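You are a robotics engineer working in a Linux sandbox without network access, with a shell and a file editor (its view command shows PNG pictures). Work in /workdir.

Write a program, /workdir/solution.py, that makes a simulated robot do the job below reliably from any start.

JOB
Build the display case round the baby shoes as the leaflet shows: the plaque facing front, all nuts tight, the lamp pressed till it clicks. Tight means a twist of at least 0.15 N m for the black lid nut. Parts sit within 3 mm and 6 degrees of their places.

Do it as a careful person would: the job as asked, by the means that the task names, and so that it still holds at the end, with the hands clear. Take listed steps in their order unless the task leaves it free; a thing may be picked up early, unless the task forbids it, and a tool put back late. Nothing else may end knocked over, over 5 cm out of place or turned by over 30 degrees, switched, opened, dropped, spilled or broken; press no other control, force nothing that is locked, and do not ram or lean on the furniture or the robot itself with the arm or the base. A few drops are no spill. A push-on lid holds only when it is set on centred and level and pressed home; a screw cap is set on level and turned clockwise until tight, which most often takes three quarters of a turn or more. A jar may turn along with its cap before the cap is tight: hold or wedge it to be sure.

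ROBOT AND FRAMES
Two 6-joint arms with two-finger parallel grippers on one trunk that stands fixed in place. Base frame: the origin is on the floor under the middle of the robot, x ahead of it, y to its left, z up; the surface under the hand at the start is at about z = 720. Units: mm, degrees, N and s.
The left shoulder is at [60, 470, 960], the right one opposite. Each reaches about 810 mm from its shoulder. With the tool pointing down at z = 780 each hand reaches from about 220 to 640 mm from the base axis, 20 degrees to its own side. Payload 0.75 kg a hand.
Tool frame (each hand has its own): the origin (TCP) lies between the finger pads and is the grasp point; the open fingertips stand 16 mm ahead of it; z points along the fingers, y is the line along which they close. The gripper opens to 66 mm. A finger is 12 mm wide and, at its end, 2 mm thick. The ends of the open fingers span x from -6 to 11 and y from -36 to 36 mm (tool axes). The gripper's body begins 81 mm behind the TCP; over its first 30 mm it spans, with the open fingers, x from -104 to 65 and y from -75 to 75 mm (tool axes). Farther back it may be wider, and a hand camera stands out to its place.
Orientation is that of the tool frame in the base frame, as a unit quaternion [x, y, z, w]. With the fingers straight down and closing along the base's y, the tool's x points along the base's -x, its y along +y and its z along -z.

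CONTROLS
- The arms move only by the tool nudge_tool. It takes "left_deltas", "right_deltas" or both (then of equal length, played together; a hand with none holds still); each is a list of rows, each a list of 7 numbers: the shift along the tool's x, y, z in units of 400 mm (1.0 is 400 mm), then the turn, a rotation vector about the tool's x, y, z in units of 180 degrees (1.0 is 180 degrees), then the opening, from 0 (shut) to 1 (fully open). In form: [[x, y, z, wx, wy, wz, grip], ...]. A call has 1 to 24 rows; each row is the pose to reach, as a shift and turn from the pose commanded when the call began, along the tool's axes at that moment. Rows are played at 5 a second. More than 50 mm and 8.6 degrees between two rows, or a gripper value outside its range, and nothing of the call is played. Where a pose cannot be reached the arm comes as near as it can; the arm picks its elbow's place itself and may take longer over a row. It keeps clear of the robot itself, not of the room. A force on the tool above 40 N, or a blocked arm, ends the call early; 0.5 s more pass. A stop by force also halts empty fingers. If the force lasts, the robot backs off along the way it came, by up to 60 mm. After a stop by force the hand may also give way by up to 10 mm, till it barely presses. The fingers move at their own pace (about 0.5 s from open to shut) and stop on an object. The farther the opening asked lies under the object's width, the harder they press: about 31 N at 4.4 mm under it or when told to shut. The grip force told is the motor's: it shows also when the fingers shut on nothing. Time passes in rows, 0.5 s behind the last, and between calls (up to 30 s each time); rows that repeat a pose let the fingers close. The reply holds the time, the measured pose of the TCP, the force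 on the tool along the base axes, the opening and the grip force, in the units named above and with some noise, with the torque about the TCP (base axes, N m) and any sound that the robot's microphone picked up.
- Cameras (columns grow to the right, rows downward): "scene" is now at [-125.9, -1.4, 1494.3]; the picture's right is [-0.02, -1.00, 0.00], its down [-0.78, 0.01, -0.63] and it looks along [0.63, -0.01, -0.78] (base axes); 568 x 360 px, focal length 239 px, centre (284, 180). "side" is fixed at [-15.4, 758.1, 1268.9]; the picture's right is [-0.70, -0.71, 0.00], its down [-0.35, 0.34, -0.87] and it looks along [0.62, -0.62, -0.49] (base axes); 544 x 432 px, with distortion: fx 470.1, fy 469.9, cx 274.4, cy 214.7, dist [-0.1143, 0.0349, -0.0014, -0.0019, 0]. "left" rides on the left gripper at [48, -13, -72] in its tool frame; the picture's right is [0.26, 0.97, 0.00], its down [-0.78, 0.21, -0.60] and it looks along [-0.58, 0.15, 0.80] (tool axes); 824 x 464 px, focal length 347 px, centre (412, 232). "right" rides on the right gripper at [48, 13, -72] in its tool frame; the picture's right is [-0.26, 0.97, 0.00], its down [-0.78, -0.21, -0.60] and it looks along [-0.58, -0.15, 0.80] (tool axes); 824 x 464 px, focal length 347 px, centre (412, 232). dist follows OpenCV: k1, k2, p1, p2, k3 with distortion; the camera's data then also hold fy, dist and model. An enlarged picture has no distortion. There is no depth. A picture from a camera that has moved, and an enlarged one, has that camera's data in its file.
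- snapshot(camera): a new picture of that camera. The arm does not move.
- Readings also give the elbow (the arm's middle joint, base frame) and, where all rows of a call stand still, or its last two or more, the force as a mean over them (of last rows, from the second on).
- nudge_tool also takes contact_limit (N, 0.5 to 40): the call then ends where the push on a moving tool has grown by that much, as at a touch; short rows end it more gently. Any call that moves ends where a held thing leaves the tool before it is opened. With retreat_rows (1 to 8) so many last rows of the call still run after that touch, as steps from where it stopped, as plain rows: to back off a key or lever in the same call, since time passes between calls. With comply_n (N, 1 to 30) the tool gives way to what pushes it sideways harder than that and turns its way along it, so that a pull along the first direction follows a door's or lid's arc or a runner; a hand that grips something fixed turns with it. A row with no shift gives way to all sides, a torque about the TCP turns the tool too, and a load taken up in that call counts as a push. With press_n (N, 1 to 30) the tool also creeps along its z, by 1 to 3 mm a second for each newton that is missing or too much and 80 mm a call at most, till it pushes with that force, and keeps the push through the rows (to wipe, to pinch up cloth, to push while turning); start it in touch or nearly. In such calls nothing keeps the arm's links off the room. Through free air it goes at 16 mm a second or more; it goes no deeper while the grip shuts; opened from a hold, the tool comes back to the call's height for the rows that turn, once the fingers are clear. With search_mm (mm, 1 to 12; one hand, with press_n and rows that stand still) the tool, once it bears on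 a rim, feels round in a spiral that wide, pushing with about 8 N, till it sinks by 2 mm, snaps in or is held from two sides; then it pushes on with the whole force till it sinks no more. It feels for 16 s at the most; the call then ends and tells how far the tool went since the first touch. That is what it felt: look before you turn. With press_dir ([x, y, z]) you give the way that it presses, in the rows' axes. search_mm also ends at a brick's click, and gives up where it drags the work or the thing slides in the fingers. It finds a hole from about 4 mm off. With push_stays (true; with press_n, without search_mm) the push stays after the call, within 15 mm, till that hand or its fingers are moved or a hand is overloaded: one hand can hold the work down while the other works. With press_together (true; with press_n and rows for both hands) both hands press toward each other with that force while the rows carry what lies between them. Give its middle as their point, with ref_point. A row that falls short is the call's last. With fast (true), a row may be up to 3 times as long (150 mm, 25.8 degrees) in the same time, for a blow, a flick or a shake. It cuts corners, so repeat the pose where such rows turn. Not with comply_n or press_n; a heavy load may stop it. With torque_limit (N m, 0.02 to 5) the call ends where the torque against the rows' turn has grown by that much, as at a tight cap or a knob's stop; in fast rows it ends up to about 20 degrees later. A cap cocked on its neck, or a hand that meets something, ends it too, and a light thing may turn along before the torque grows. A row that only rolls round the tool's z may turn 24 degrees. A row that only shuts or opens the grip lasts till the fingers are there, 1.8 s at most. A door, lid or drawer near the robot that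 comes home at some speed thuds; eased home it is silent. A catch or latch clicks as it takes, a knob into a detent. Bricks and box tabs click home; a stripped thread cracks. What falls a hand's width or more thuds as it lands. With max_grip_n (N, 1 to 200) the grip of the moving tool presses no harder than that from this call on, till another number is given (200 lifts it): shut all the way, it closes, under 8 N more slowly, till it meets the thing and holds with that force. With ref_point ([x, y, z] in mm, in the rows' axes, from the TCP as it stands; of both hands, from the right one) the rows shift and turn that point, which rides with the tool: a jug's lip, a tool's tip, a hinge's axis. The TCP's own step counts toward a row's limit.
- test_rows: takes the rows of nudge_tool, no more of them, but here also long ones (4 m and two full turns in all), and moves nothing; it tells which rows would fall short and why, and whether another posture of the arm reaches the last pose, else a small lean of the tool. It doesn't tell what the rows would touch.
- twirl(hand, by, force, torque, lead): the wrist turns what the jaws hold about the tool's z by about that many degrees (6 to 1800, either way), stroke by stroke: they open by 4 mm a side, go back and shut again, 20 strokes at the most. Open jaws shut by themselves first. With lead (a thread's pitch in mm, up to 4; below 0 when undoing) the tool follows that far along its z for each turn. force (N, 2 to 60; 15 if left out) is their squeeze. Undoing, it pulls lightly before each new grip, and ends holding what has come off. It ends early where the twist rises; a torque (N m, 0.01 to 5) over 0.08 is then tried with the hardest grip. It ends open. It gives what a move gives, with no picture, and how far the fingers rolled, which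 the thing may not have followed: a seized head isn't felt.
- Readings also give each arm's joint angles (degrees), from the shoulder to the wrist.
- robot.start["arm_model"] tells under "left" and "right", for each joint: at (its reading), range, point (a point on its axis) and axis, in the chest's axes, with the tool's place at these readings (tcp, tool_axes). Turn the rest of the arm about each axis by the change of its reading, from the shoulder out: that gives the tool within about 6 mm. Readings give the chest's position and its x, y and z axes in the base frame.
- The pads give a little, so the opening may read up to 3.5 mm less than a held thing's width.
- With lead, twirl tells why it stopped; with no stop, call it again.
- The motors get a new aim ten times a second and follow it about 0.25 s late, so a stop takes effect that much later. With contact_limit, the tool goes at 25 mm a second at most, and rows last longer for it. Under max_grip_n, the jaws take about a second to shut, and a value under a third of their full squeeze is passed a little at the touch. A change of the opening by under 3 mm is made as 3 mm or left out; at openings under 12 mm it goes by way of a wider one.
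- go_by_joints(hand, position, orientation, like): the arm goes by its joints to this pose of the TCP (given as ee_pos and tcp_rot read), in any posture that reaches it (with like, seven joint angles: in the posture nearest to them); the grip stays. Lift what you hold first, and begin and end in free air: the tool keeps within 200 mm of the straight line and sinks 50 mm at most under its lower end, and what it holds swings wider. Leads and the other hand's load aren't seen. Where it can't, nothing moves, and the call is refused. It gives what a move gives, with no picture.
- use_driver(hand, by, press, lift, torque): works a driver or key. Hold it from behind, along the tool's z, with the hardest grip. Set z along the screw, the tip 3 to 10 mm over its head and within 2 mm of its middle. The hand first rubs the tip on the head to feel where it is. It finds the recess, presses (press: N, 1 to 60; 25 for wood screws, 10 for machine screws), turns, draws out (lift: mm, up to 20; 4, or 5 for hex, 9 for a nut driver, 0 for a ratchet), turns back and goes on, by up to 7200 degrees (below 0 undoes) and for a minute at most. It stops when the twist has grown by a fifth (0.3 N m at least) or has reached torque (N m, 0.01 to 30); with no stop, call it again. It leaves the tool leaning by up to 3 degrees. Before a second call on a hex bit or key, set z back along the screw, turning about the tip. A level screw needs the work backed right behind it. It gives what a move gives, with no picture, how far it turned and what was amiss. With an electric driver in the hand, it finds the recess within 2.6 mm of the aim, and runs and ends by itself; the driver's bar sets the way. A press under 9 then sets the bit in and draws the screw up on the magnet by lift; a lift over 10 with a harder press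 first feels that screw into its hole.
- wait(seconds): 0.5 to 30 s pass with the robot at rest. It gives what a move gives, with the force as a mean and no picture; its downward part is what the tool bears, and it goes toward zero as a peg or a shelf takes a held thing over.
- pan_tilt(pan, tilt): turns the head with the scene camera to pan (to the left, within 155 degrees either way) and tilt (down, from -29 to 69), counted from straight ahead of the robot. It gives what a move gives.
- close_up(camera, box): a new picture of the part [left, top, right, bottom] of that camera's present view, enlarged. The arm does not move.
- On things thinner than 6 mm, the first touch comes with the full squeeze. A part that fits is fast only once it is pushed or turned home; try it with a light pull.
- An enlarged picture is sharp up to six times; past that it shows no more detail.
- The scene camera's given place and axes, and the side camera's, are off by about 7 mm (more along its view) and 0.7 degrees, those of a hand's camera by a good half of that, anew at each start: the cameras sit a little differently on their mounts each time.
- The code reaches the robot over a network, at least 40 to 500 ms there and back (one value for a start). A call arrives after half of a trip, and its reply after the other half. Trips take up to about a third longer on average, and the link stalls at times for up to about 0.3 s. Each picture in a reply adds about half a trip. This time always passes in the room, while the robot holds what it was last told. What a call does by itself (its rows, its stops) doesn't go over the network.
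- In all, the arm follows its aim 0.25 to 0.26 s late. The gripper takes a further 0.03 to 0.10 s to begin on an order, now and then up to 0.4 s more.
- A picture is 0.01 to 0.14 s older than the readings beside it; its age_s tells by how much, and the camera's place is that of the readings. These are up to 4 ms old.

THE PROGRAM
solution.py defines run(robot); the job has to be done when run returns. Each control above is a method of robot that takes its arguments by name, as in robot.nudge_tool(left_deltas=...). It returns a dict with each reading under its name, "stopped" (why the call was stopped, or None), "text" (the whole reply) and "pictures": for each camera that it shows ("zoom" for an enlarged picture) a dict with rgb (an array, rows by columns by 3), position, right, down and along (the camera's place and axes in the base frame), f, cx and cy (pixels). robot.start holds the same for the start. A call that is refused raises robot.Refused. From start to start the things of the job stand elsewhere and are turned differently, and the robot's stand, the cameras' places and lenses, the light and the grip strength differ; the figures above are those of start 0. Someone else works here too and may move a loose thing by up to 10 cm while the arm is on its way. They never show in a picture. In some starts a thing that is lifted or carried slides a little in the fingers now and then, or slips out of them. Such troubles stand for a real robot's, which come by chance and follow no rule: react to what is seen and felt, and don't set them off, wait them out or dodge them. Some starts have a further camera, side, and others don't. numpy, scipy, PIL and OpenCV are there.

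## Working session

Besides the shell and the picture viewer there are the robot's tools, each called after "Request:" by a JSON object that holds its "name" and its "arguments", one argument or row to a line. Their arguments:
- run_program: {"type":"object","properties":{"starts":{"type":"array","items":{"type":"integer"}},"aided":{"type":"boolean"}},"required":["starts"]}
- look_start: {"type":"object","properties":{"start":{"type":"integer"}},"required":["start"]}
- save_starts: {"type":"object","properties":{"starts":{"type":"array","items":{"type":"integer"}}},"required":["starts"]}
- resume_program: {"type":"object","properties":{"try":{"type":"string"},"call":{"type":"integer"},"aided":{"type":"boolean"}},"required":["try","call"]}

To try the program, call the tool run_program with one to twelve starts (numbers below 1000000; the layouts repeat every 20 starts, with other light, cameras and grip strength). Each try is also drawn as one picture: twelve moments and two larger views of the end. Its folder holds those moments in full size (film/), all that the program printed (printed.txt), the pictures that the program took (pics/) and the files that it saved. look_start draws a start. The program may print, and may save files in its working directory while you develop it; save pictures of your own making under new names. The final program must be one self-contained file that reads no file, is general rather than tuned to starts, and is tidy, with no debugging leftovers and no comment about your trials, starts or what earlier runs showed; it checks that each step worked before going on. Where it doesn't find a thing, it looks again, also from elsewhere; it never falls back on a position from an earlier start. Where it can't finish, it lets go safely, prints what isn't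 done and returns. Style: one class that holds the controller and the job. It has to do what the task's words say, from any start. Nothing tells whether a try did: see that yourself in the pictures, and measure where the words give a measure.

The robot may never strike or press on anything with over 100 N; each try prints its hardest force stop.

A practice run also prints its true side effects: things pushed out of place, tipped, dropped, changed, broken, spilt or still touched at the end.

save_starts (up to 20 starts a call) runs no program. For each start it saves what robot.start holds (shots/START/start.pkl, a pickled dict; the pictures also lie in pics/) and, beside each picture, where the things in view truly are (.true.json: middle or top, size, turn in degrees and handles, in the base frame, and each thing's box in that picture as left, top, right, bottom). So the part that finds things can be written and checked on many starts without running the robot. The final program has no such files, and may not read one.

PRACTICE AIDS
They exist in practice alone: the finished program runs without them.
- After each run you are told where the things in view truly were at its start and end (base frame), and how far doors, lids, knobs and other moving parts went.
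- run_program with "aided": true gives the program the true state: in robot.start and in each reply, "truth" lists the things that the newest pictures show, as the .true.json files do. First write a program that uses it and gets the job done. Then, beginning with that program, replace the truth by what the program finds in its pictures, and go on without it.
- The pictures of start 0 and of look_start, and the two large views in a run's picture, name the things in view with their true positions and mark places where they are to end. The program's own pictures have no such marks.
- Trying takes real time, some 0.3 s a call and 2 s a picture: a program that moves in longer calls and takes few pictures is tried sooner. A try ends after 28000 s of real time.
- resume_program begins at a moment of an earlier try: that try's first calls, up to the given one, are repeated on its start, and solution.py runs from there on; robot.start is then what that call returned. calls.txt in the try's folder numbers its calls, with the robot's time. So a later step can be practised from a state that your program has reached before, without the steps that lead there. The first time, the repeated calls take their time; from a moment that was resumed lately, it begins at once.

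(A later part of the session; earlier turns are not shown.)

View /workdir/runs/037_start398/film.png

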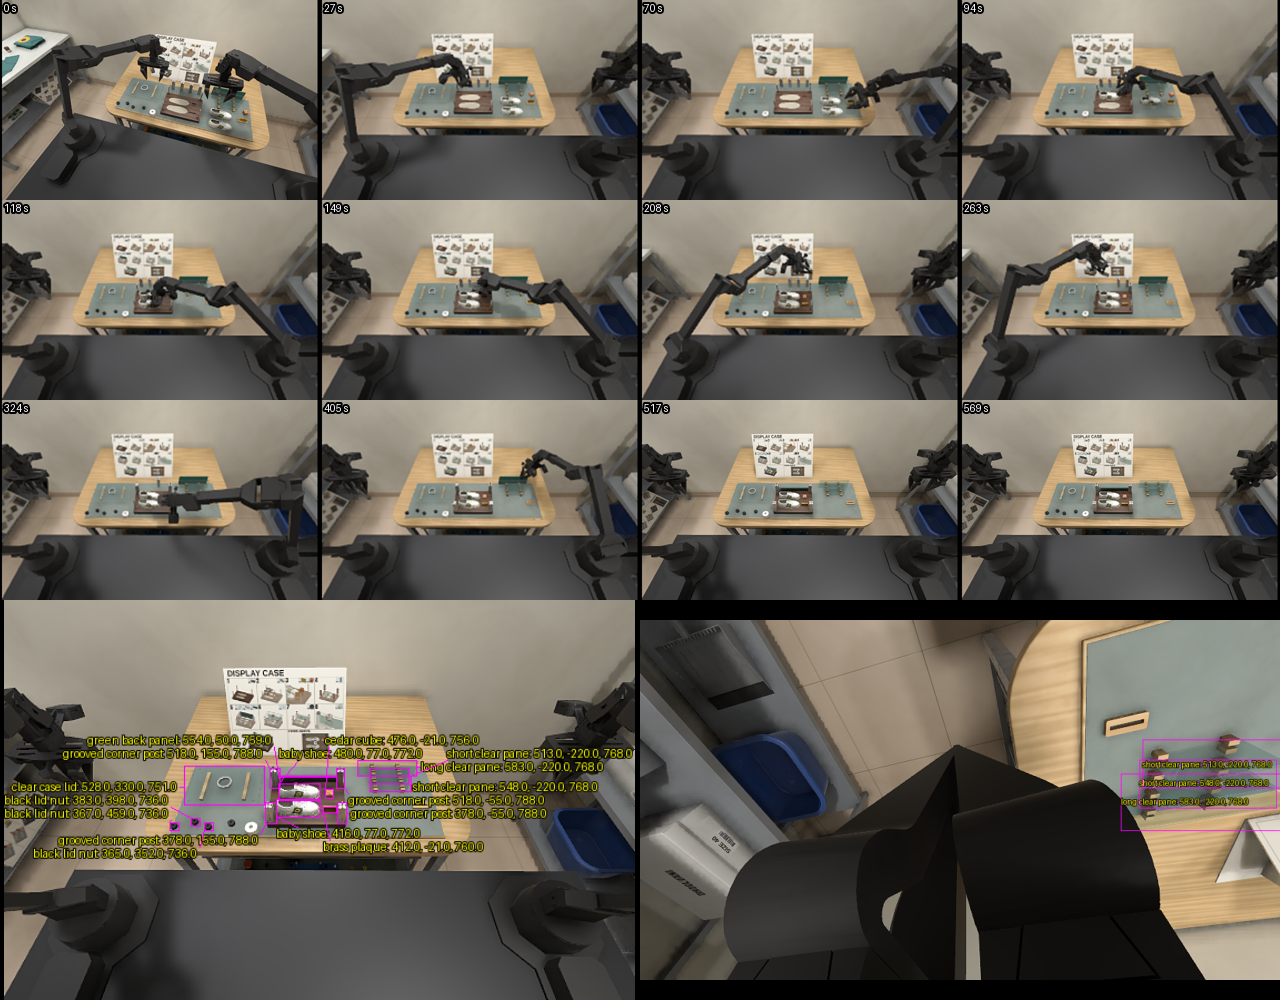

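```bash
cd /workdir && sed -n 315,368p runs/037_start398/calls.txt | tr '\n' ';' ; echo; ls runs/037_start398/pics | grep png | tr '\n' ' ' | cut -c1-6000 | tail -c 2200; echo; cat dev/sheet.py; ls runs/037_start398 runs/037_start398/film
```

```text
315 422.6 s nudge_tool;316 423.8 s nudge_tool;317 425.1 s nudge_tool;318 426.7 s nudge_tool;319 430.8 s nudge_tool;320 431.0 s snapshot;321 433.0 s nudge_tool;322 433.1 s close_up;323 433.4 s snapshot;324 438.0 s nudge_tool;325 438.1 s snapshot;326 439.5 s nudge_tool;327 439.7 s close_up;328 439.9 s close_up;329 440.2 s snapshot;330 441.7 s nudge_tool;331 446.2 s nudge_tool;332 446.4 s close_up;333 448.2 s nudge_tool;334 448.4 s close_up;335 448.6 s snapshot;336 450.2 s nudge_tool;337 450.4 s close_up;338 450.6 s snapshot;339 452.0 s nudge_tool;340 452.1 s close_up;341 452.4 s snapshot;342 453.5 s nudge_tool;343 454.8 s nudge_tool;344 456.4 s nudge_tool;345 457.6 s nudge_tool;346 457.8 s close_up;347 458.0 s snapshot;348 458.3 s close_up;349 459.9 s nudge_tool;350 460.0 s snapshot;351 461.6 s nudge_tool;352 461.8 s snapshot;353 463.4 s nudge_tool;354 463.6 s close_up;355 467.8 s nudge_tool;356 467.9 s close_up;357 468.2 s snapshot;358 468.4 s close_up;359 468.6 s close_up;360 468.8 s close_up;361 469.1 s close_up;362 469.3 s close_up;363 469.5 s close_up;364 474.7 s nudge_tool;365 474.8 s snapshot;366 476.6 s nudge_tool;367 476.7 s snapshot;368 478.1 s nudge_tool;
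.png 057_right.png 068_zoom.png 069_right.png 071_right.png 074_right.png 080_right.png 082_zoom.png 083_right.png 086_zoom.png 087_right.png 100_zoom.png 102_right.png 106_right.png 108_right.png 114_right.png 117_zoom.png 118_right.png 121_zoom.png 122_right.png 132_zoom.png 133_right.png 135_right.png 137_right.png 143_right.png 145_zoom.png 146_right.png 149_zoom.png 150_right.png 160_zoom.png 161_right.png 165_left.png 167_left.png 172_left.png 175_zoom.png 176_left.png 178_zoom.png 179_left.png 191_zoom.png 192_left.png 202_zoom.png 203_left.png 209_left.png 211_left.png 216_left.png 220_zoom.png 221_left.png 223_zoom.png 224_left.png 236_zoom.png 237_left.png 247_zoom.png 248_left.png 252_right.png 254_right.png 260_right.png 262_zoom.png 263_right.png 265_zoom.png 266_right.png 278_zoom.png 279_right.png 288_zoom.png 289_right.png 295_left.png 297_left.png 302_left.png 305_zoom.png 306_left.png 308_zoom.png 309_left.png 320_zoom.png 321_left.png 331_zoom.png 332_left.png 336_right.png 338_right.png 344_right.png 346_zoom.png 347_right.png 349_left.png 351_left.png 359_left.png 361_zoom.png 362_left.png 364_right.png 366_zoom.png 367_zoom.png 368_left.png 371_zoom.png 373_zoom.png 374_left.png 377_zoom.png 378_left.png 380_zoom.png 381_left.png 386_zoom.png 387_left.png 388_zoom.png 390_left.png 392_left.png 394_zoom.png 396_zoom.png 397_scene.png 398_zoom.png 399_zoom.png 400_zoom.png 401_zoom.png 402_zoom.png 403_zoom.png 405_right.png 407_right.png 412_zoom.png 414_zoom.png 415_scene.png 416_zoom.png 417_zoom.png 418_zoom.png 419_zoom.png 420_zoom.png 421_zoom.png 423_right.png 425_right.png 430_zoom.png 432_zoom.png 433_scene.png 434_zoom.png 435_zoom.png 436_zoom.png 437_zoom.png 438_zoom.png 439_zoom.png 441_right.png 443_zoom.png 445_zoom.png 446_scene.png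 447_zoom.png 448_zoom.png 449_zoom.png 450_zoom.png 451_zoom.png 452_zoom.png 454_right.png 456_right.png 463_zoom.png 465_zoom.png 466_scene.png 467_zoom.png 468_zoom.png 469_zoom.png 470_zoom.png 471_zoom.png 472_zoom.png 474_right.png 476_right.png 478_zoom.png 480_zoom.png 481_scene.png 482_zoom.png 483_zoom.png 484_zoom.png 485_zoom.png 486_zoom.png 487_zoom.png 489_right.png 491_right.png 

"""python3 dev/sheet.py out.jpg run_dir n1 n2 ... [-c cols] [-s scale] [-r] (raw pics)"""
import sys,cv2,numpy as np,glob,os
a=sys.argv[1:]; cols=2; sc=1.0; raw=False; crop=None
if '-c' in a: i=a.index('-c'); cols=int(a[i+1]); del a[i:i+2]
if '-s' in a: i=a.index('-s'); sc=float(a[i+1]); del a[i:i+2]
if '-x' in a: i=a.index('-x'); crop=list(map(int,a[i+1].split(','))); del a[i:i+2]
if '-r' in a: raw=True; a.remove('-r')
out=a[0]; d=None; ims=[]
for t in a[1:]:
    if not t.isdigit(): d=glob.glob(t+'*')[0] if not os.path.isdir(t) else t; continue
    f=f'{d}/ov/{int(t):04d}.jpg'
    if raw or not os.path.exists(f): f=sorted(glob.glob(f'{d}/pics/{int(t):03d}_*.png')+glob.glob(f'{d}/pics/{int(t):04d}_*.png'))[0]
    im=cv2.imread(f)
    if crop: im=im[crop[1]:crop[3],crop[0]:crop[2]]
    im=cv2.resize(im,None,fx=sc,fy=sc,interpolation=cv2.INTER_CUBIC); cv2.putText(im,d[-3:]+':'+t,(4,im.shape[0]-8),0,.6,(0,255,255),2); ims.append(im)
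h=max(i.shape[0] for i in ims); w=max(i.shape[1] for i in ims)
ims=[np.pad(i,((0,h-i.shape[0]),(0,w-i.shape[1]),(0,0))) for i in ims]
while len(ims)%cols: ims.append(np.zeros_like(ims[0]))
cv2.imwrite(out,np.vstack([np.hstack(ims[i:i+cols]) for i in range(0,len(ims),cols)]),[1,90])
runs/037_start398:
calls.txt
film
film.png
pics
printed.txt
solution.py

runs/037_start398/film:
00_0s.png
01_27s.png
02_70s.png
03_94s.png
04_118s.png
05_149s.png
06_208s.png
07_263s.png
08_324s.png
09_405s.png
10_517s.png
11_569s.png
```

View /tmp/ends.jpg

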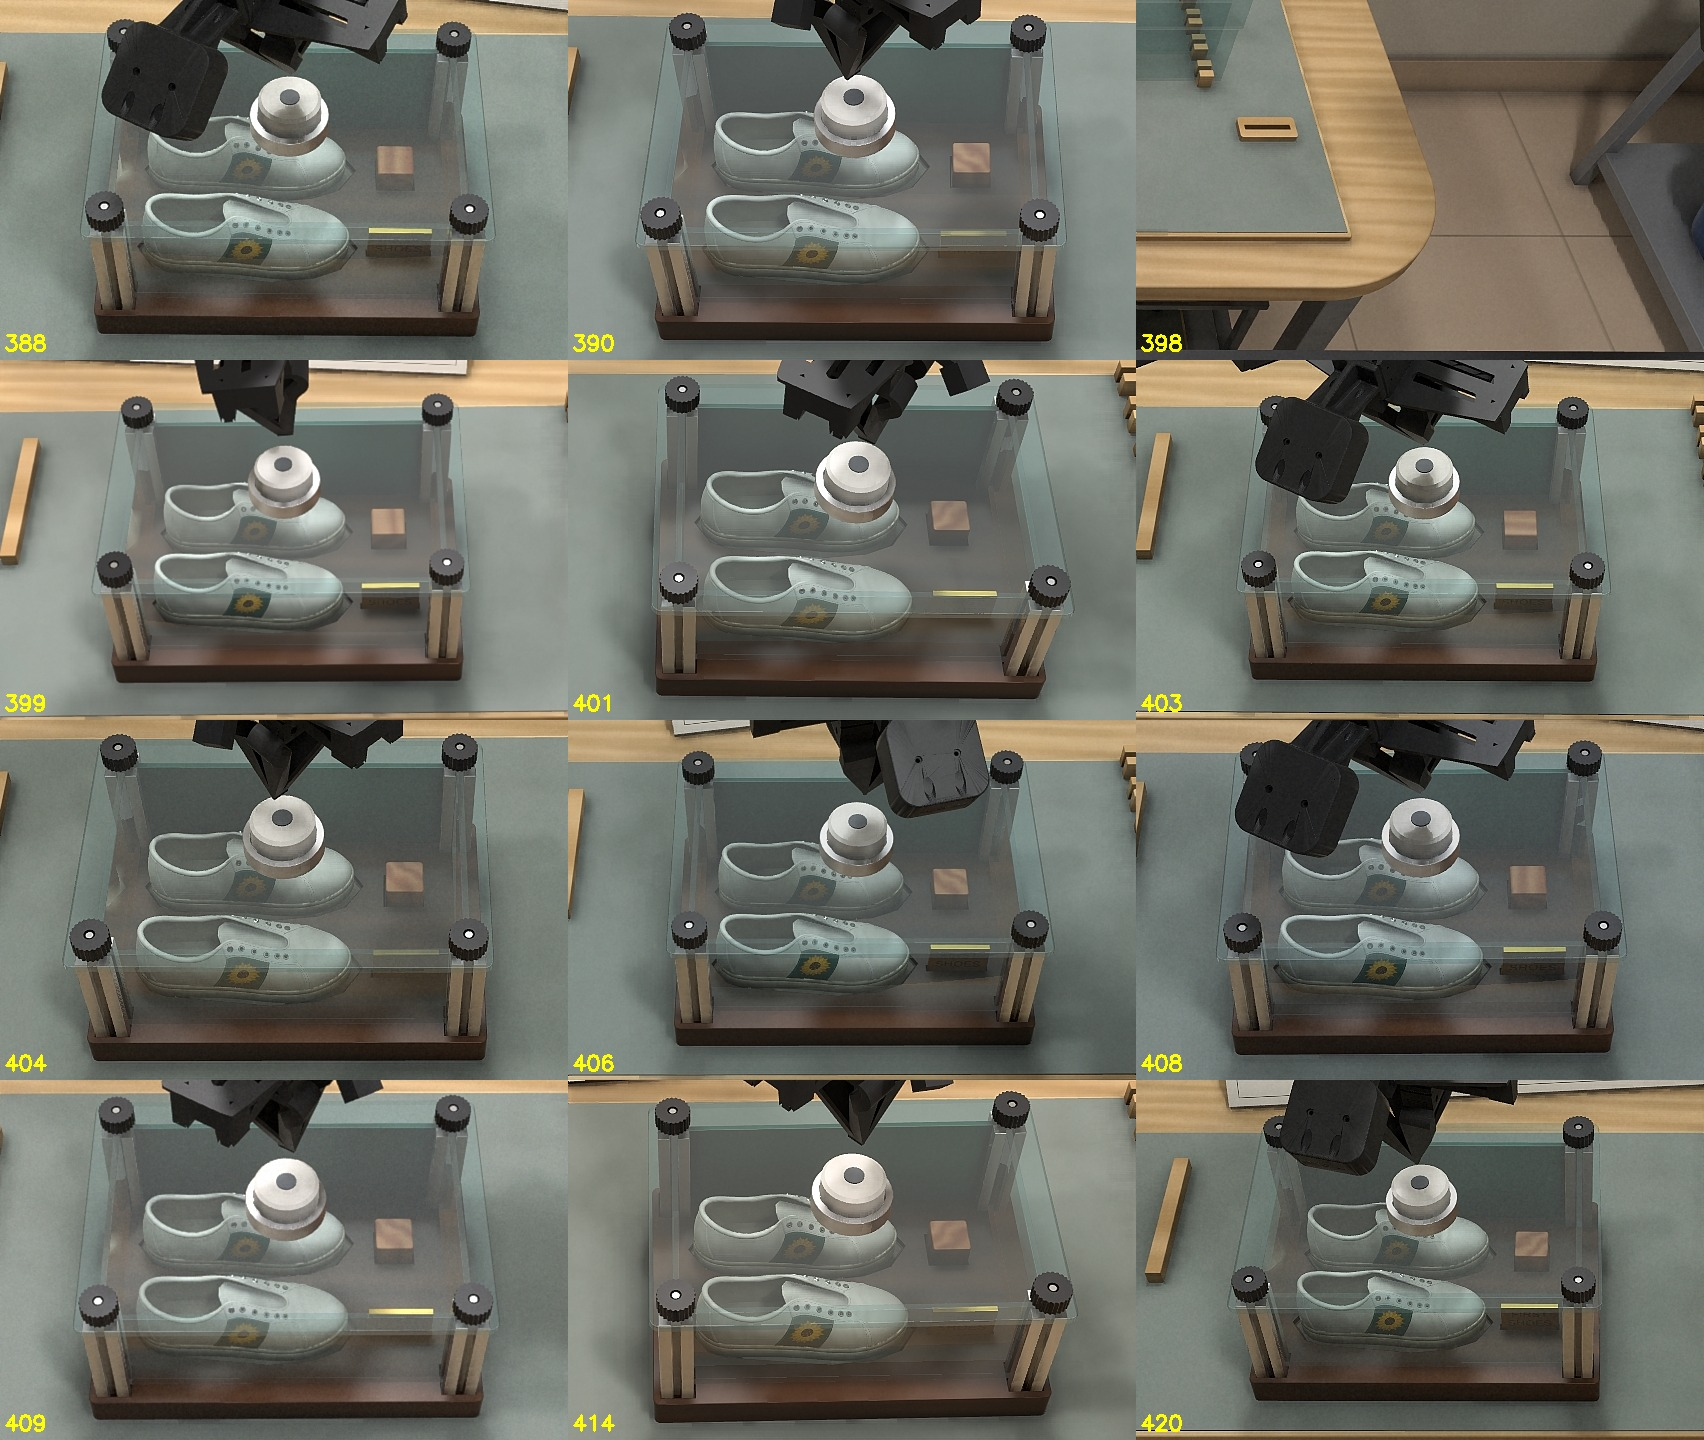

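```bash
cd /workdir && grep -n "def \|^class " solution.py | sed -n 1,220p
```

```text
21:def frame(position=(0, 0, 0), turn=None):
31:def shift(x=0.0, y=0.0, z=0.0):
35:def spin(axis, degrees):
39:def inverse(pose):
44:def apply(pose, points):
48:def nudged(pose, step):
53:def step_between(a, b):
59:def carried_over(pose):
68:def unit(vector):
73:def yaw_of(pose):
77:def node(parent, pose, **more):
82:def where(item):
86:def chain(item):
99:def wedge(foot, head):
104:def block(size, x=0.0, y=0.0, low=0.0):
110:def face_normals(solids):
116:def clearance(some, others, most=15.0):
130:def hidden(points, solids):
155:def edges(starts, ends, face_a, face_b, tone=ANY, kind=SHARP, crease=BRIGHT, weight=1.0):
162:def rectangle(length, width, x=0.0, y=0.0):
166:def circle(radius, x=0.0, y=0.0, sides=24):
171:def loop(outline, z):
178:def prism(outline, low, high, tone=ANY, kind=SHARP, weight=1.0, crease=BRIGHT):
187:def rim(outline, z, tone=ANY, weight=1.0):
193:def border(points, facing, tone, weight=1.0):
200:def patch(outline, z, tone, weight=1.0):
206:def rounded(points, tone):
215:def moved(model, pose):
223:def project(view, points):
228:def visible_samples(view, model, pose, solids, spacing, whole=False):
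266:def tint_steps(profile, slope, width):
273:def edge_candidates(view, samples, reach, faint, keep=4):
297:def fit_edges(view, model, start, doubt, solids, faint, tries=1500):
318:        def agreement(steps, width, some=slice(None)):
322:        def merit(steps, width, some=slice(None)):
326:        def settle(step, width, last):
379:def forward(shoulder, joints):
387:def wrist_of(pose):
391:def backward(shoulder, pose):
404:def sag(joints):
412:def hand_solids(gap, side):
421:def finger_edges(gap):
435:def as_view(picture):
441:def pixels_of(view, points):
445:def mosaic(whole, tiles):
447:    def lens(view):
463:def edge_map(view, scale):
472:def likely_poses(view, model, grain, area, height, yaws, count, taken=NOTHING):
515:def colours_at(view, points):
520:def brassy(view, pose):
526:def lettering(view, pose):
533:def true_way_round(view, pose):
555:def kind(name, model, solids, period, grain=2.5, **more):
573:def base_kind():
587:def shoe_kind():
604:def post_kind():
616:def pane_kind(name, length, tone=None):
631:def lid_kind():
643:def nut_kind():
669:def place(sort, x, y, z, yaw, *mouths, proud=0.0):
679:def leaflet_steps():
694:def lowest(sort, pose):
699:def grasp_at(hold, turn, tilt):
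705:def spare_grasps(sort):
714:def grasps_of(sort):
724:def span(sort, grasp):
729:def opening_for(sort, grasp):
733:def awkwardness(poses):
739:def least_gap(sort):
746:class DisplayCase:
749:    def __init__(self, robot):
758:    def new_arm(self, name, side):
773:    def admit(self, item, errors):
783:    def loosen(self, item, errors):
786:    def slopes(self, camera, thing):
795:    def sight(self, view, thing, model=None):
814:    def gain(self, fit):
817:    def believe(self, fit):
825:    def observe(self, view, thing, loose=None, errors=None, model=None):
845:    def obstacles(self, without=None, opaque=False):
855:    def arm_solids(self, arm, whole):
860:    def snapshot(self, camera, box=None):
866:    def close_up(self, camera, *things):
875:    def turn_head(self, pan):
882:    def overview(self):
896:    def placed(self, sort=None):
899:    def base_model(self):
903:    def see_case(self, view):
910:    def follow_turn(self, view, arm):
929:    def check(self, view, things):
943:    def look(self, arm, *things):
946:    def study(self, arm, *things):
951:    def picture_of(self, points, sides):
961:    def still_there(self, thing):
973:    def standing(self):
977:    def margins(self, point):
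981:    def stances(self, sort, pose, eye, leans):
999:    def candidates(self, view, sort, area, count, fallen):
1018:    def can_rest(self, sort, pose, aslant, eye):
1027:    def doubted(self, thing, pose):
1031:    def find(self, view, sort, area):
1037:        def fitted(pose, stance):
1060:    def enter(self, thing):
1067:    def find_lost(self, view, area):
1072:    def lose(self, thing):
1079:    def give_up_on(self, thing):
1084:    def look_in_rack(self, pane):
1091:    def search(self):
1111:    def find_base(self, view, yaws):
1125:    def regain_base(self):
1130:    def survey(self):
1152:    def take_readings(self, arm, reply):
1165:    def joints_for(self, arm, pose):
1175:    def aim_for(self, arm, joints, sense, push=0.0):
1185:    def send(self, arm, aims, **options):
1201:    def follow(self, arm, poses, learn=True, **options):
1220:    def line(self, start, end, pace):
1227:    def move(self, arm, *goals, pace=30.0, **options):
1233:    def miss(self, arm, goal):
1236:    def jump(self, arm, pose):
1244:    def set_opening(self, arm, opening, **options):
1248:    def load_solids(self, arm):
1253:    def within_reach(self, arm, pose):
1259:    def swing(self, arm, start, end):
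1269:    def leaned(self, arm, poses):
1279:    def travel(self, arm, goal):
1305:    def park(self, arm):
1313:    def other(self, arm):
1316:    def make_way(self, arm):
1323:    def strain(self, arm, poses):
1335:    def crowding(self, arm, poses, opening, obstacles, own=NOTHING):
1351:    def taking(self, arm, thing):
1359:        def crowding(index):
1366:    def setting(self, arm, thing, spot):
1372:        def crowding(index, seat):
1382:    def direct_plan(self, arm, thing, spot, limit):
1399:    def passing_plan(self, giver, taker, thing, spot, limit):
1428:    def free_spots(self, thing):
1438:    def resting_place(self, sort, pose, *mouths):
1442:    def relay_plan(self, giver, taker, thing, spot, limit):
1468:    def plan(self, things, spot):
1483:    def walled_in(self, thing):
1490:    def escape_plan(self, thing):
1498:    def turning_plan(self, spot):
1518:    def vantage(self, arms, points, sides, worker=None):
1546:    def calibrate(self, arm):
1562:    def settle(self, arm, goal):
1567:    def reach_for(self, arm, thing, grasp, opening, distances):
1572:        def goal(distance):
1588:    def squeeze(self, arm, sort, grasp, force=FULL_GRIP):
1593:    def attach(self, arm, thing, grasp):
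1603:    def pick(self, plan):
1618:    def withdraw(self, arm, distance):
1626:    def pass_on(self, giver, passing):
1642:    def in_hand(self, arm):
1646:    def carrying(self, arm, pose):
1650:    def on_base(self, thing):
1653:    def offset(self, thing, seat):
1658:    def guided(self, spot, seat):
1668:    def touched(self, arm):
1675:    def watch(self, arm, guides):
1687:    def feel_in(self, arm, up, down, feet, spread, pivot=(0, 0, 0)):
1714:    def feel_in_level(self, arm, seat, mouth):
1719:    def feel_in_by_ends(self, arm, seat, mouth):
1723:        def leaning(end, along, height, rise):
1731:    def lower(self, arm, seat, height, floor):
1746:    def draw_up(self, arm, seat, height):
1752:    def measure(self, arm, spot):
1758:    def hover(self, arm, spot, seat, height):
1764:    def feed(self, arm, spot, seat):
1784:    def insert(self, arm, spot, seat):
1796:    def release(self, arm):
1807:    def sits(self, thing, spot):
1813:    def level(self, thing, seat):
1818:    def leave_loose(self, thing):
1822:    def set_aside(self, arm):
1846:    def loose_things(self, *sorts):
1848:        def loose():
1855:    def carry(self, plan):
1867:    def park_thing(self, plan):
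1872:    def clear_site(self):
1878:    def fill(self, spot):
1900:    def tighten(self, spot):
1943:    def press(self, spot):
1953:        def touch(height):
1969:    def free_hands(self):
1980:    def persist(self, work, *arguments, tries=8):
1998:    def complete(self, spot):
2012:    def stand_clear(self):
2017:    def build(self):
2036:def run(robot):
```

```bash
cd /workdir && python3 dev/sheet.py /tmp/s.jpg runs/037_start398 359 361 362 366 367 368 371 373 374 377 378 380 381 386 387 388 390 392 394 396 -r -c 4 -s 0.62; sed -n 1640,1900p solution.py; sed -n 1966,2037p solution.py
```

```text
    # ------------------------------------------------------------ putting things in

    def in_hand(self, arm):
        """The tool's pose in the frame of the thing that it holds."""
        return inverse(arm.grip.pose @ arm.held.pose)

    def carrying(self, arm, pose):
        """The tool's pose when the thing that it holds has this pose in the base's frame."""
        return where(self.base) @ pose @ self.in_hand(arm)

    def on_base(self, thing):
        return inverse(where(self.base)) @ where(thing)

    def offset(self, thing, seat):
        """The step from a seat to where the thing's middle is, in the base's axes."""
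        middle = frame(seat[:3, 3] + thing.kind.height / 2 * Z)
        return step_between(middle, self.on_base(thing) @ inverse(seat) @ middle)

    def guided(self, spot, seat):
        """The seat, moved as far as the parts that form its opening lie off their own."""
        if not spot.guides:
            return seat
        level = seat[2, 3] + spot.depth
        meant = np.array([np.r_[guide.seats[0, :2, 3], level] for guide in spot.guides])
        found = np.array([apply(self.on_base(guide.thing), Z * (level - guide.seats[0, 2, 3])) for guide in spot.guides])
        turn = np.cross(unit(meant[0] - meant[-1]), unit(found[0] - found[-1]))[2]
        return shift(*(found - meant).mean(0)[:2]) @ seat @ frame(turn=Z * turn)

    def touched(self, arm):
        """Allows for what may have given way at a touch."""
        self.loosen(self.base, [0.3, 0.3, 0, 0, 0, 0.15])
        self.loosen(arm.grip, [0.15, 0, 0.15, 0.1, 1.8 if arm.held.kind.pane else 0.6, 0.1])
        for guide in self.other(arm).watched[1:]:
            self.loosen(guide, [0.1, 0.1, 0.1, 0.15, 0.15, 0.6])

    def watch(self, arm, guides):
        """Turns the other hand's camera on the face of the held pane, which its own hand sees only edge on."""
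        other, pane = self.other(arm), arm.held
        half = pane.kind.solids[..., 0].max()
        points = apply(where(pane), list(itertools.product((-half, half), (0,), (-84, -54, -24, 16))))
        stand = self.vantage([other], points, [side * where(pane)[:3, 1] + Z / 2 for side in (1, -1)], arm)
        if stand is not None:
            other.opening = OPEN
            self.travel(other, stand.pose)
            self.look(other, pane)
            other.watched = [pane] + guides

    def feel_in(self, arm, up, down, feet, spread, pivot=(0, 0, 0)):
        """Lowers the held thing from the pose up to the pose down until its feet go in; tells whether they did.

        Each try is made where the opening most likely lies, given where the feet have met its rim so far. spread is the
        doubt about the opening, as a shift along the thing's x and y and a turn about the pivot.
        """
        thing, feet = arm.held, np.array(feet, float)
        about = up @ frame(pivot)
        draws = np.random.default_rng(0).normal(size=(300, 3)) * spread * np.repeat([1, 2], 150)[:, None]
        guesses = [about @ shift(x, y) @ spin(Z, yaw) @ inverse(about) for x, y, yaw in np.vstack([np.zeros(3), draws])]
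        openings = np.array([apply(guess @ down, feet)[:, :2] for guess in guesses])
        near = np.exp(-np.linalg.norm(openings[:, None] - openings, axis=3).max(2) ** 2 / thing.kind.play ** 2 / 2)
        odds, sunk = np.ones(len(guesses)), apply(down, feet)[:, 2].mean() + 2.6
        for attempt in range(12):
            aside = guesses[(near @ odds).argmax() if attempt else 0]
            self.follow(arm, [self.carrying(arm, shift(z=2.5) @ aside @ up)], learn=attempt == 0)
            self.follow(arm, [self.carrying(arm, aside @ up)])
            self.follow(arm, self.line(self.carrying(arm, aside @ up), self.carrying(arm, aside @ down), 3), learn=False)
            self.touched(arm)
            if thing.kind.pane or attempt % 4 == 3:
                self.study(arm, thing)
            landed = apply(self.on_base(thing), feet)
            if landed[:, 2].mean() < sunk:
                return True
            odds *= 1 - 0.85 * np.exp(-(np.linalg.norm(openings - landed[:, :2], axis=2).max(1) / thing.kind.play) ** 4)
        return False

    def feel_in_level(self, arm, seat, mouth):
        feet = arm.held.kind.feet
        yaw = 0.5 / np.abs(feet).max() / DEG if len(feet) > 1 else 0
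        return self.feel_in(arm, shift(z=mouth + 2) @ seat, shift(z=mouth - 4.5) @ seat, feet, [0.5, 0.5, yaw])

    def feel_in_by_ends(self, arm, seat, mouth):
        """Puts one corner of a pane into its groove, holds it in there and lowers the other."""
        half = arm.held.kind.solids[..., 0].max()

        def leaning(end, along, height, rise):
            return seat @ shift(end * half + end * along, 0, mouth + height) @ spin(Y, end * rise / (2 * half) / DEG) @ shift(-end * half)

        end = min((1, -1), key=lambda end: self.strain(arm, self.carrying(arm, leaning(end, 0, 4, 10))))
        first, second = (end * half, 0, 0), (-end * half, 0, 0)
        return (self.feel_in(arm, leaning(end, -1.0, 2, 10), leaning(end, -1.0, -5, 10), [first], [0.3, 0.6, 0])
                and self.feel_in(arm, leaning(end, 1.0, -6, 8.5), leaning(end, 1.0, -6, 0), [second], [0, 0, 0.35 / half / DEG], first))

    def lower(self, arm, seat, height, floor):
        """Lowers the held thing in steps to this height over its seat, or onto the floor; tells whether it came along."""
        thing, now = arm.held, self.offset(arm.held, seat)[2]
        for goal in np.linspace(now, height, int(np.ceil(max(now - height, 1) / 14)) + 1)[1:]:
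            for push in (0, 5):
                self.move(arm, self.carrying(arm, shift(z=goal - push) @ seat), pace=6, learn=False)
                self.touched(arm)
                if thing.kind.pane or push:
                    self.study(arm, thing)
                if self.offset(thing, seat)[2] < max(goal + 3.5, floor + (4.5 if thing.kind.pane else 2.5)):
                    break
            else:
                return False
        return True

    def draw_up(self, arm, seat, height):
        """Lifts the held thing straight up, as out of an opening, if it is well below this height over its seat."""
        rise = height - self.offset(arm.held, seat)[2]
        if rise > 6:
            self.move(arm, self.within_reach(arm, shift(z=rise) @ where(arm.tool)), pace=8, learn=False)

    def measure(self, arm, spot):
        """Looks at the held thing and its place."""
        self.study(arm, *[guide.thing for guide in spot.guides], arm.held)
        if spot.mouths and not self.base.seen:
            raise RuntimeError('the base is not where it was')

    def hover(self, arm, spot, seat, height):
        """Holds the thing this high over its seat and measures it there."""
        self.draw_up(arm, seat, height - 4)
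        self.move(arm, self.within_reach(arm, self.carrying(arm, shift(z=height) @ seat)), pace=8)
        self.measure(arm, spot)

    def feed(self, arm, spot, seat):
        """Brings the held thing from above its seat down through each opening."""
        thing, by_ends = arm.held, len(spot.guides) == 2
        if by_ends:
            self.watch(arm, [guide.thing for guide in spot.guides])
        self.hover(arm, spot, seat, spot.depth + (16 if by_ends else 10))
        if not spot.mouths and not self.lower(arm, seat, -2.5, 4):
            raise RuntimeError(f'something is in the way of the {thing.kind.name}')
        for mouth, height in zip(spot.mouths, [mouth + 5 for mouth in spot.mouths[1:]] + [spot.rest - 2.5]):
            for attempt in range(4):
                if attempt or by_ends or mouth < spot.depth:
                    self.hover(arm, spot, seat, mouth + 8)
                feel_in = self.feel_in_by_ends if by_ends else self.feel_in_level
                if feel_in(arm, self.guided(spot, seat), mouth) and self.lower(arm, seat, height, spot.rest):
                    break
                if not by_ends and abs(self.offset(thing, seat)[2] - mouth) < 4:
                    mouth = self.offset(thing, seat)[2]
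            else:
                raise RuntimeError(f'the {thing.kind.name} does not go in')

    def insert(self, arm, spot, seat):
        """Brings the held thing into its seat, or else leaves it held clear above."""
        self.intent = arm, self.carrying(arm, seat)
        self.travel(arm, self.carrying(arm, shift(z=spot.depth + 30) @ seat))
        self.measure(arm, spot)
        try:
            self.feed(arm, spot, seat)
        except RuntimeError:
            if arm.held is not None:
                self.draw_up(arm, seat, spot.depth + 18)
            raise

    def release(self, arm):
        """Takes the push off the held thing, lets it go, draws back and looks where it stays."""
        self.send(arm, [self.aim_for(arm, arm.joints, np.zeros(6))] * 2)
        thing, depth, arm.held = arm.held, arm.held.kind.height - self.in_hand(arm)[2, 3], None
        thing.parent, thing.pose = self.base, self.on_base(thing)
        self.admit(thing, [1, 1, 1, thing.kind.rocks, 1, 1.5])
        self.withdraw(arm, depth + 36)
        self.set_opening(arm, max(arm.opening, 40))
        self.loosen(self.base, [0.5, 0.5, 0, 0, 0, 0.3])
        return self.study(arm, thing)[0]

    def sits(self, thing, spot):
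        """Whether a thing lies in its place; a pane that is in line with its grooves cannot be off along them."""
        off = min((self.offset(thing, seat) for seat in spot.seats), key=lambda off: abs(off[5]))
        aside = abs(off[:2] @ spot.seats[0, :2, 1]) if spot.kind.pane else np.hypot(*off[:2])
        return aside < 3.5 and off[2] < spot.rest + spot.kind.snug and np.hypot(*off[3:5]) < 4.5 and (abs(off[5]) < 6 or not spot.kind.period)

    def level(self, thing, seat):
        """Takes a released thing to lie flat at the height of this seat."""
        thing.pose = shift(*thing.pose[:2, 3], seat[2, 3]) @ spin(Z, yaw_of(thing.pose))
        self.admit(thing, [1, 1, 0.3, 0.2, 0.2, 1])

    def leave_loose(self, thing):
        thing.parent, thing.pose = None, where(thing)
        self.admit(thing, [1.5, 1.5, 0.7, 0.7, 0.7, 2])

    def set_aside(self, arm):
        """Puts the held thing back in its stand, or else on the nearest free spot."""
        thing, sort, obstacles = arm.held, arm.held.kind, self.obstacles(arm.held)
        poses = sorted(self.free_spots(thing), key=lambda pose: np.linalg.norm(pose[:3, 3] - where(thing)[:3, 3]))
        slots = [top for top in sort.stand_solids[:1, :, 2].max(1) if top > 0]
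        spots = [self.resting_place(sort, thing.home, *slots)] if len(sort.stand_solids) else []
        spots += [self.resting_place(sort, pose @ spin(Z, turn)) for pose in poses for turn in (0, 180)]
        options = ((spot, seat) for spot in spots for seat in spot.seats for tool in [self.carrying(arm, seat)]
                   if self.strain(arm, np.array([tool, shift(z=30) @ tool])).max() < 2
                   and self.crowding(arm, [tool], arm.gap + 9, obstacles) < np.inf)
        for spot, seat in itertools.islice(options, 3):
            try:
                self.insert(arm, spot, seat)
                break
            except RuntimeError:
                if arm.held is None:
                    raise
        else:
            self.lower(arm, self.on_base(thing), -200, -200)
        self.release(arm)
        self.leave_loose(thing)

    # ------------------------------------------------------------ the job

    def loose_things(self, *sorts):
        """The things of these kinds that are not built in yet, after a look for those that are lost."""
        def loose():
            return [thing for thing in self.things if thing.parent is None and any(thing.kind is sort for sort in sorts)]

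        if not loose() or not all(thing.sought for thing in self.lost):
            self.search()
        return loose()

    def carry(self, plan):
        """Takes a thing to the plan's place and lets it go there."""
        arm, thing = plan.arm, plan.thing
        self.pick(plan)
        if plan.passing is not None:
            self.pass_on(arm, plan.passing)
            arm = plan.passing.arm
        self.insert(arm, plan.spot, plan.seat)
        if not self.release(arm) and not self.still_there(thing):
            self.lose(thing)
            raise RuntimeError(f'the {thing.kind.name} is gone from where it was put')

    def park_thing(self, plan):
        self.carry(plan)
        self.level(plan.thing, plan.seat)
        self.leave_loose(plan.thing)

    def clear_site(self):
        """Moves the small parts that the case would wall in."""
        for thing in self.loose_things(NUT, LAMP):
            if self.walled_in(thing) and (plan := self.escape_plan(thing)):
                self.park_thing(plan)

    def fill(self, spot):
        """Brings a part to its place, by way of a resting place or the other hand where it has to."""
        for _ in range(4):
            things = self.loose_things(spot.kind)
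            plan = self.plan(things, spot)
            if plan is None:
                for thing in things:
                    self.give_up_on(thing)
                break
            if plan.spot is not spot:
                self.park_thing(plan)
                continue
            self.carry(plan)
            if not self.sits(plan.thing, spot):
                self.leave_loose(plan.thing)
                raise RuntimeError(f'the {spot.kind.name} does not sit in its place')
            if spot.kind is LID:
                self.level(plan.thing, plan.seat)
            spot.thing = plan.thing
            return
        raise RuntimeError(f'no {spot.kind.name} is found within reach')

    def tighten(self, spot):
        if not self.clicks:
            raise RuntimeError('the lamp does not click')

    def free_hands(self):
        """Draws the empty hands back, and sets down what a hand holds."""
        for arm in self.arms:
            if arm.held is None and not arm.parked:
                self.withdraw(arm, 45)
        for arm in self.arms:
            if arm.held is not None:
                self.make_way(arm)
                self.regain_base()
                self.set_aside(arm)

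    def persist(self, work, *arguments, tries=8):
        """Does a piece of work; after a setback it begins again, and shuns the pose that it was making for."""
        for attempt in range(tries):
            try:
                self.intent = None
                if attempt:
                    self.free_hands()
                    if not self.regain_base():
                        raise RuntimeError('the base is not in sight')
                return work(*arguments)
            except (RuntimeError, self.robot.Refused) as error:
                setback = error
                print(f'Setback: {setback}.')
                self.loosen(self.base, [2, 2, 0, 0, 0, 1])
                if self.intent is not None:
                    self.intent[0].shunned.append(self.intent[1])
        raise RuntimeError(setback)

    def complete(self, spot):
        """Fills a place and fastens its part; a part that has come off since an earlier attempt is fetched anew."""
        if spot.thing is not None and not self.still_there(spot.thing):
            self.lose(spot.thing)
            spot.thing = None
        if spot.thing is None:
            self.clicks, spot.turned, spot.rest = 0, 0.0, spot.proud
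            self.fill(spot)
        if spot.kind is NUT:
            self.tighten(spot)
        if spot.kind is LAMP:
            self.press(spot)
        spot.done = True

    def stand_clear(self):
        self.free_hands()
        for arm in self.arms:
            self.park(arm)

    def build(self):
        spots = [spot for step in self.steps for spot in step]
        try:
            self.survey()
            for arm in self.arms:
                self.persist(self.calibrate, arm, tries=2)
            self.persist(self.clear_site)
            for spot in spots:
                self.persist(self.complete, spot)
        except (RuntimeError, self.robot.Refused) as error:
            print(f'Giving up: {error}.')
        try:
            self.persist(self.stand_clear, tries=3)
        except RuntimeError:
            print('The hands could not be drawn clear.')
        undone = [spot.kind.name for spot in spots if not spot.done]
        print('Not done: ' + ', '.join(undone) + '.' if undone else 'The display case is built.')


def run(robot):
    DisplayCase(robot).build()
```

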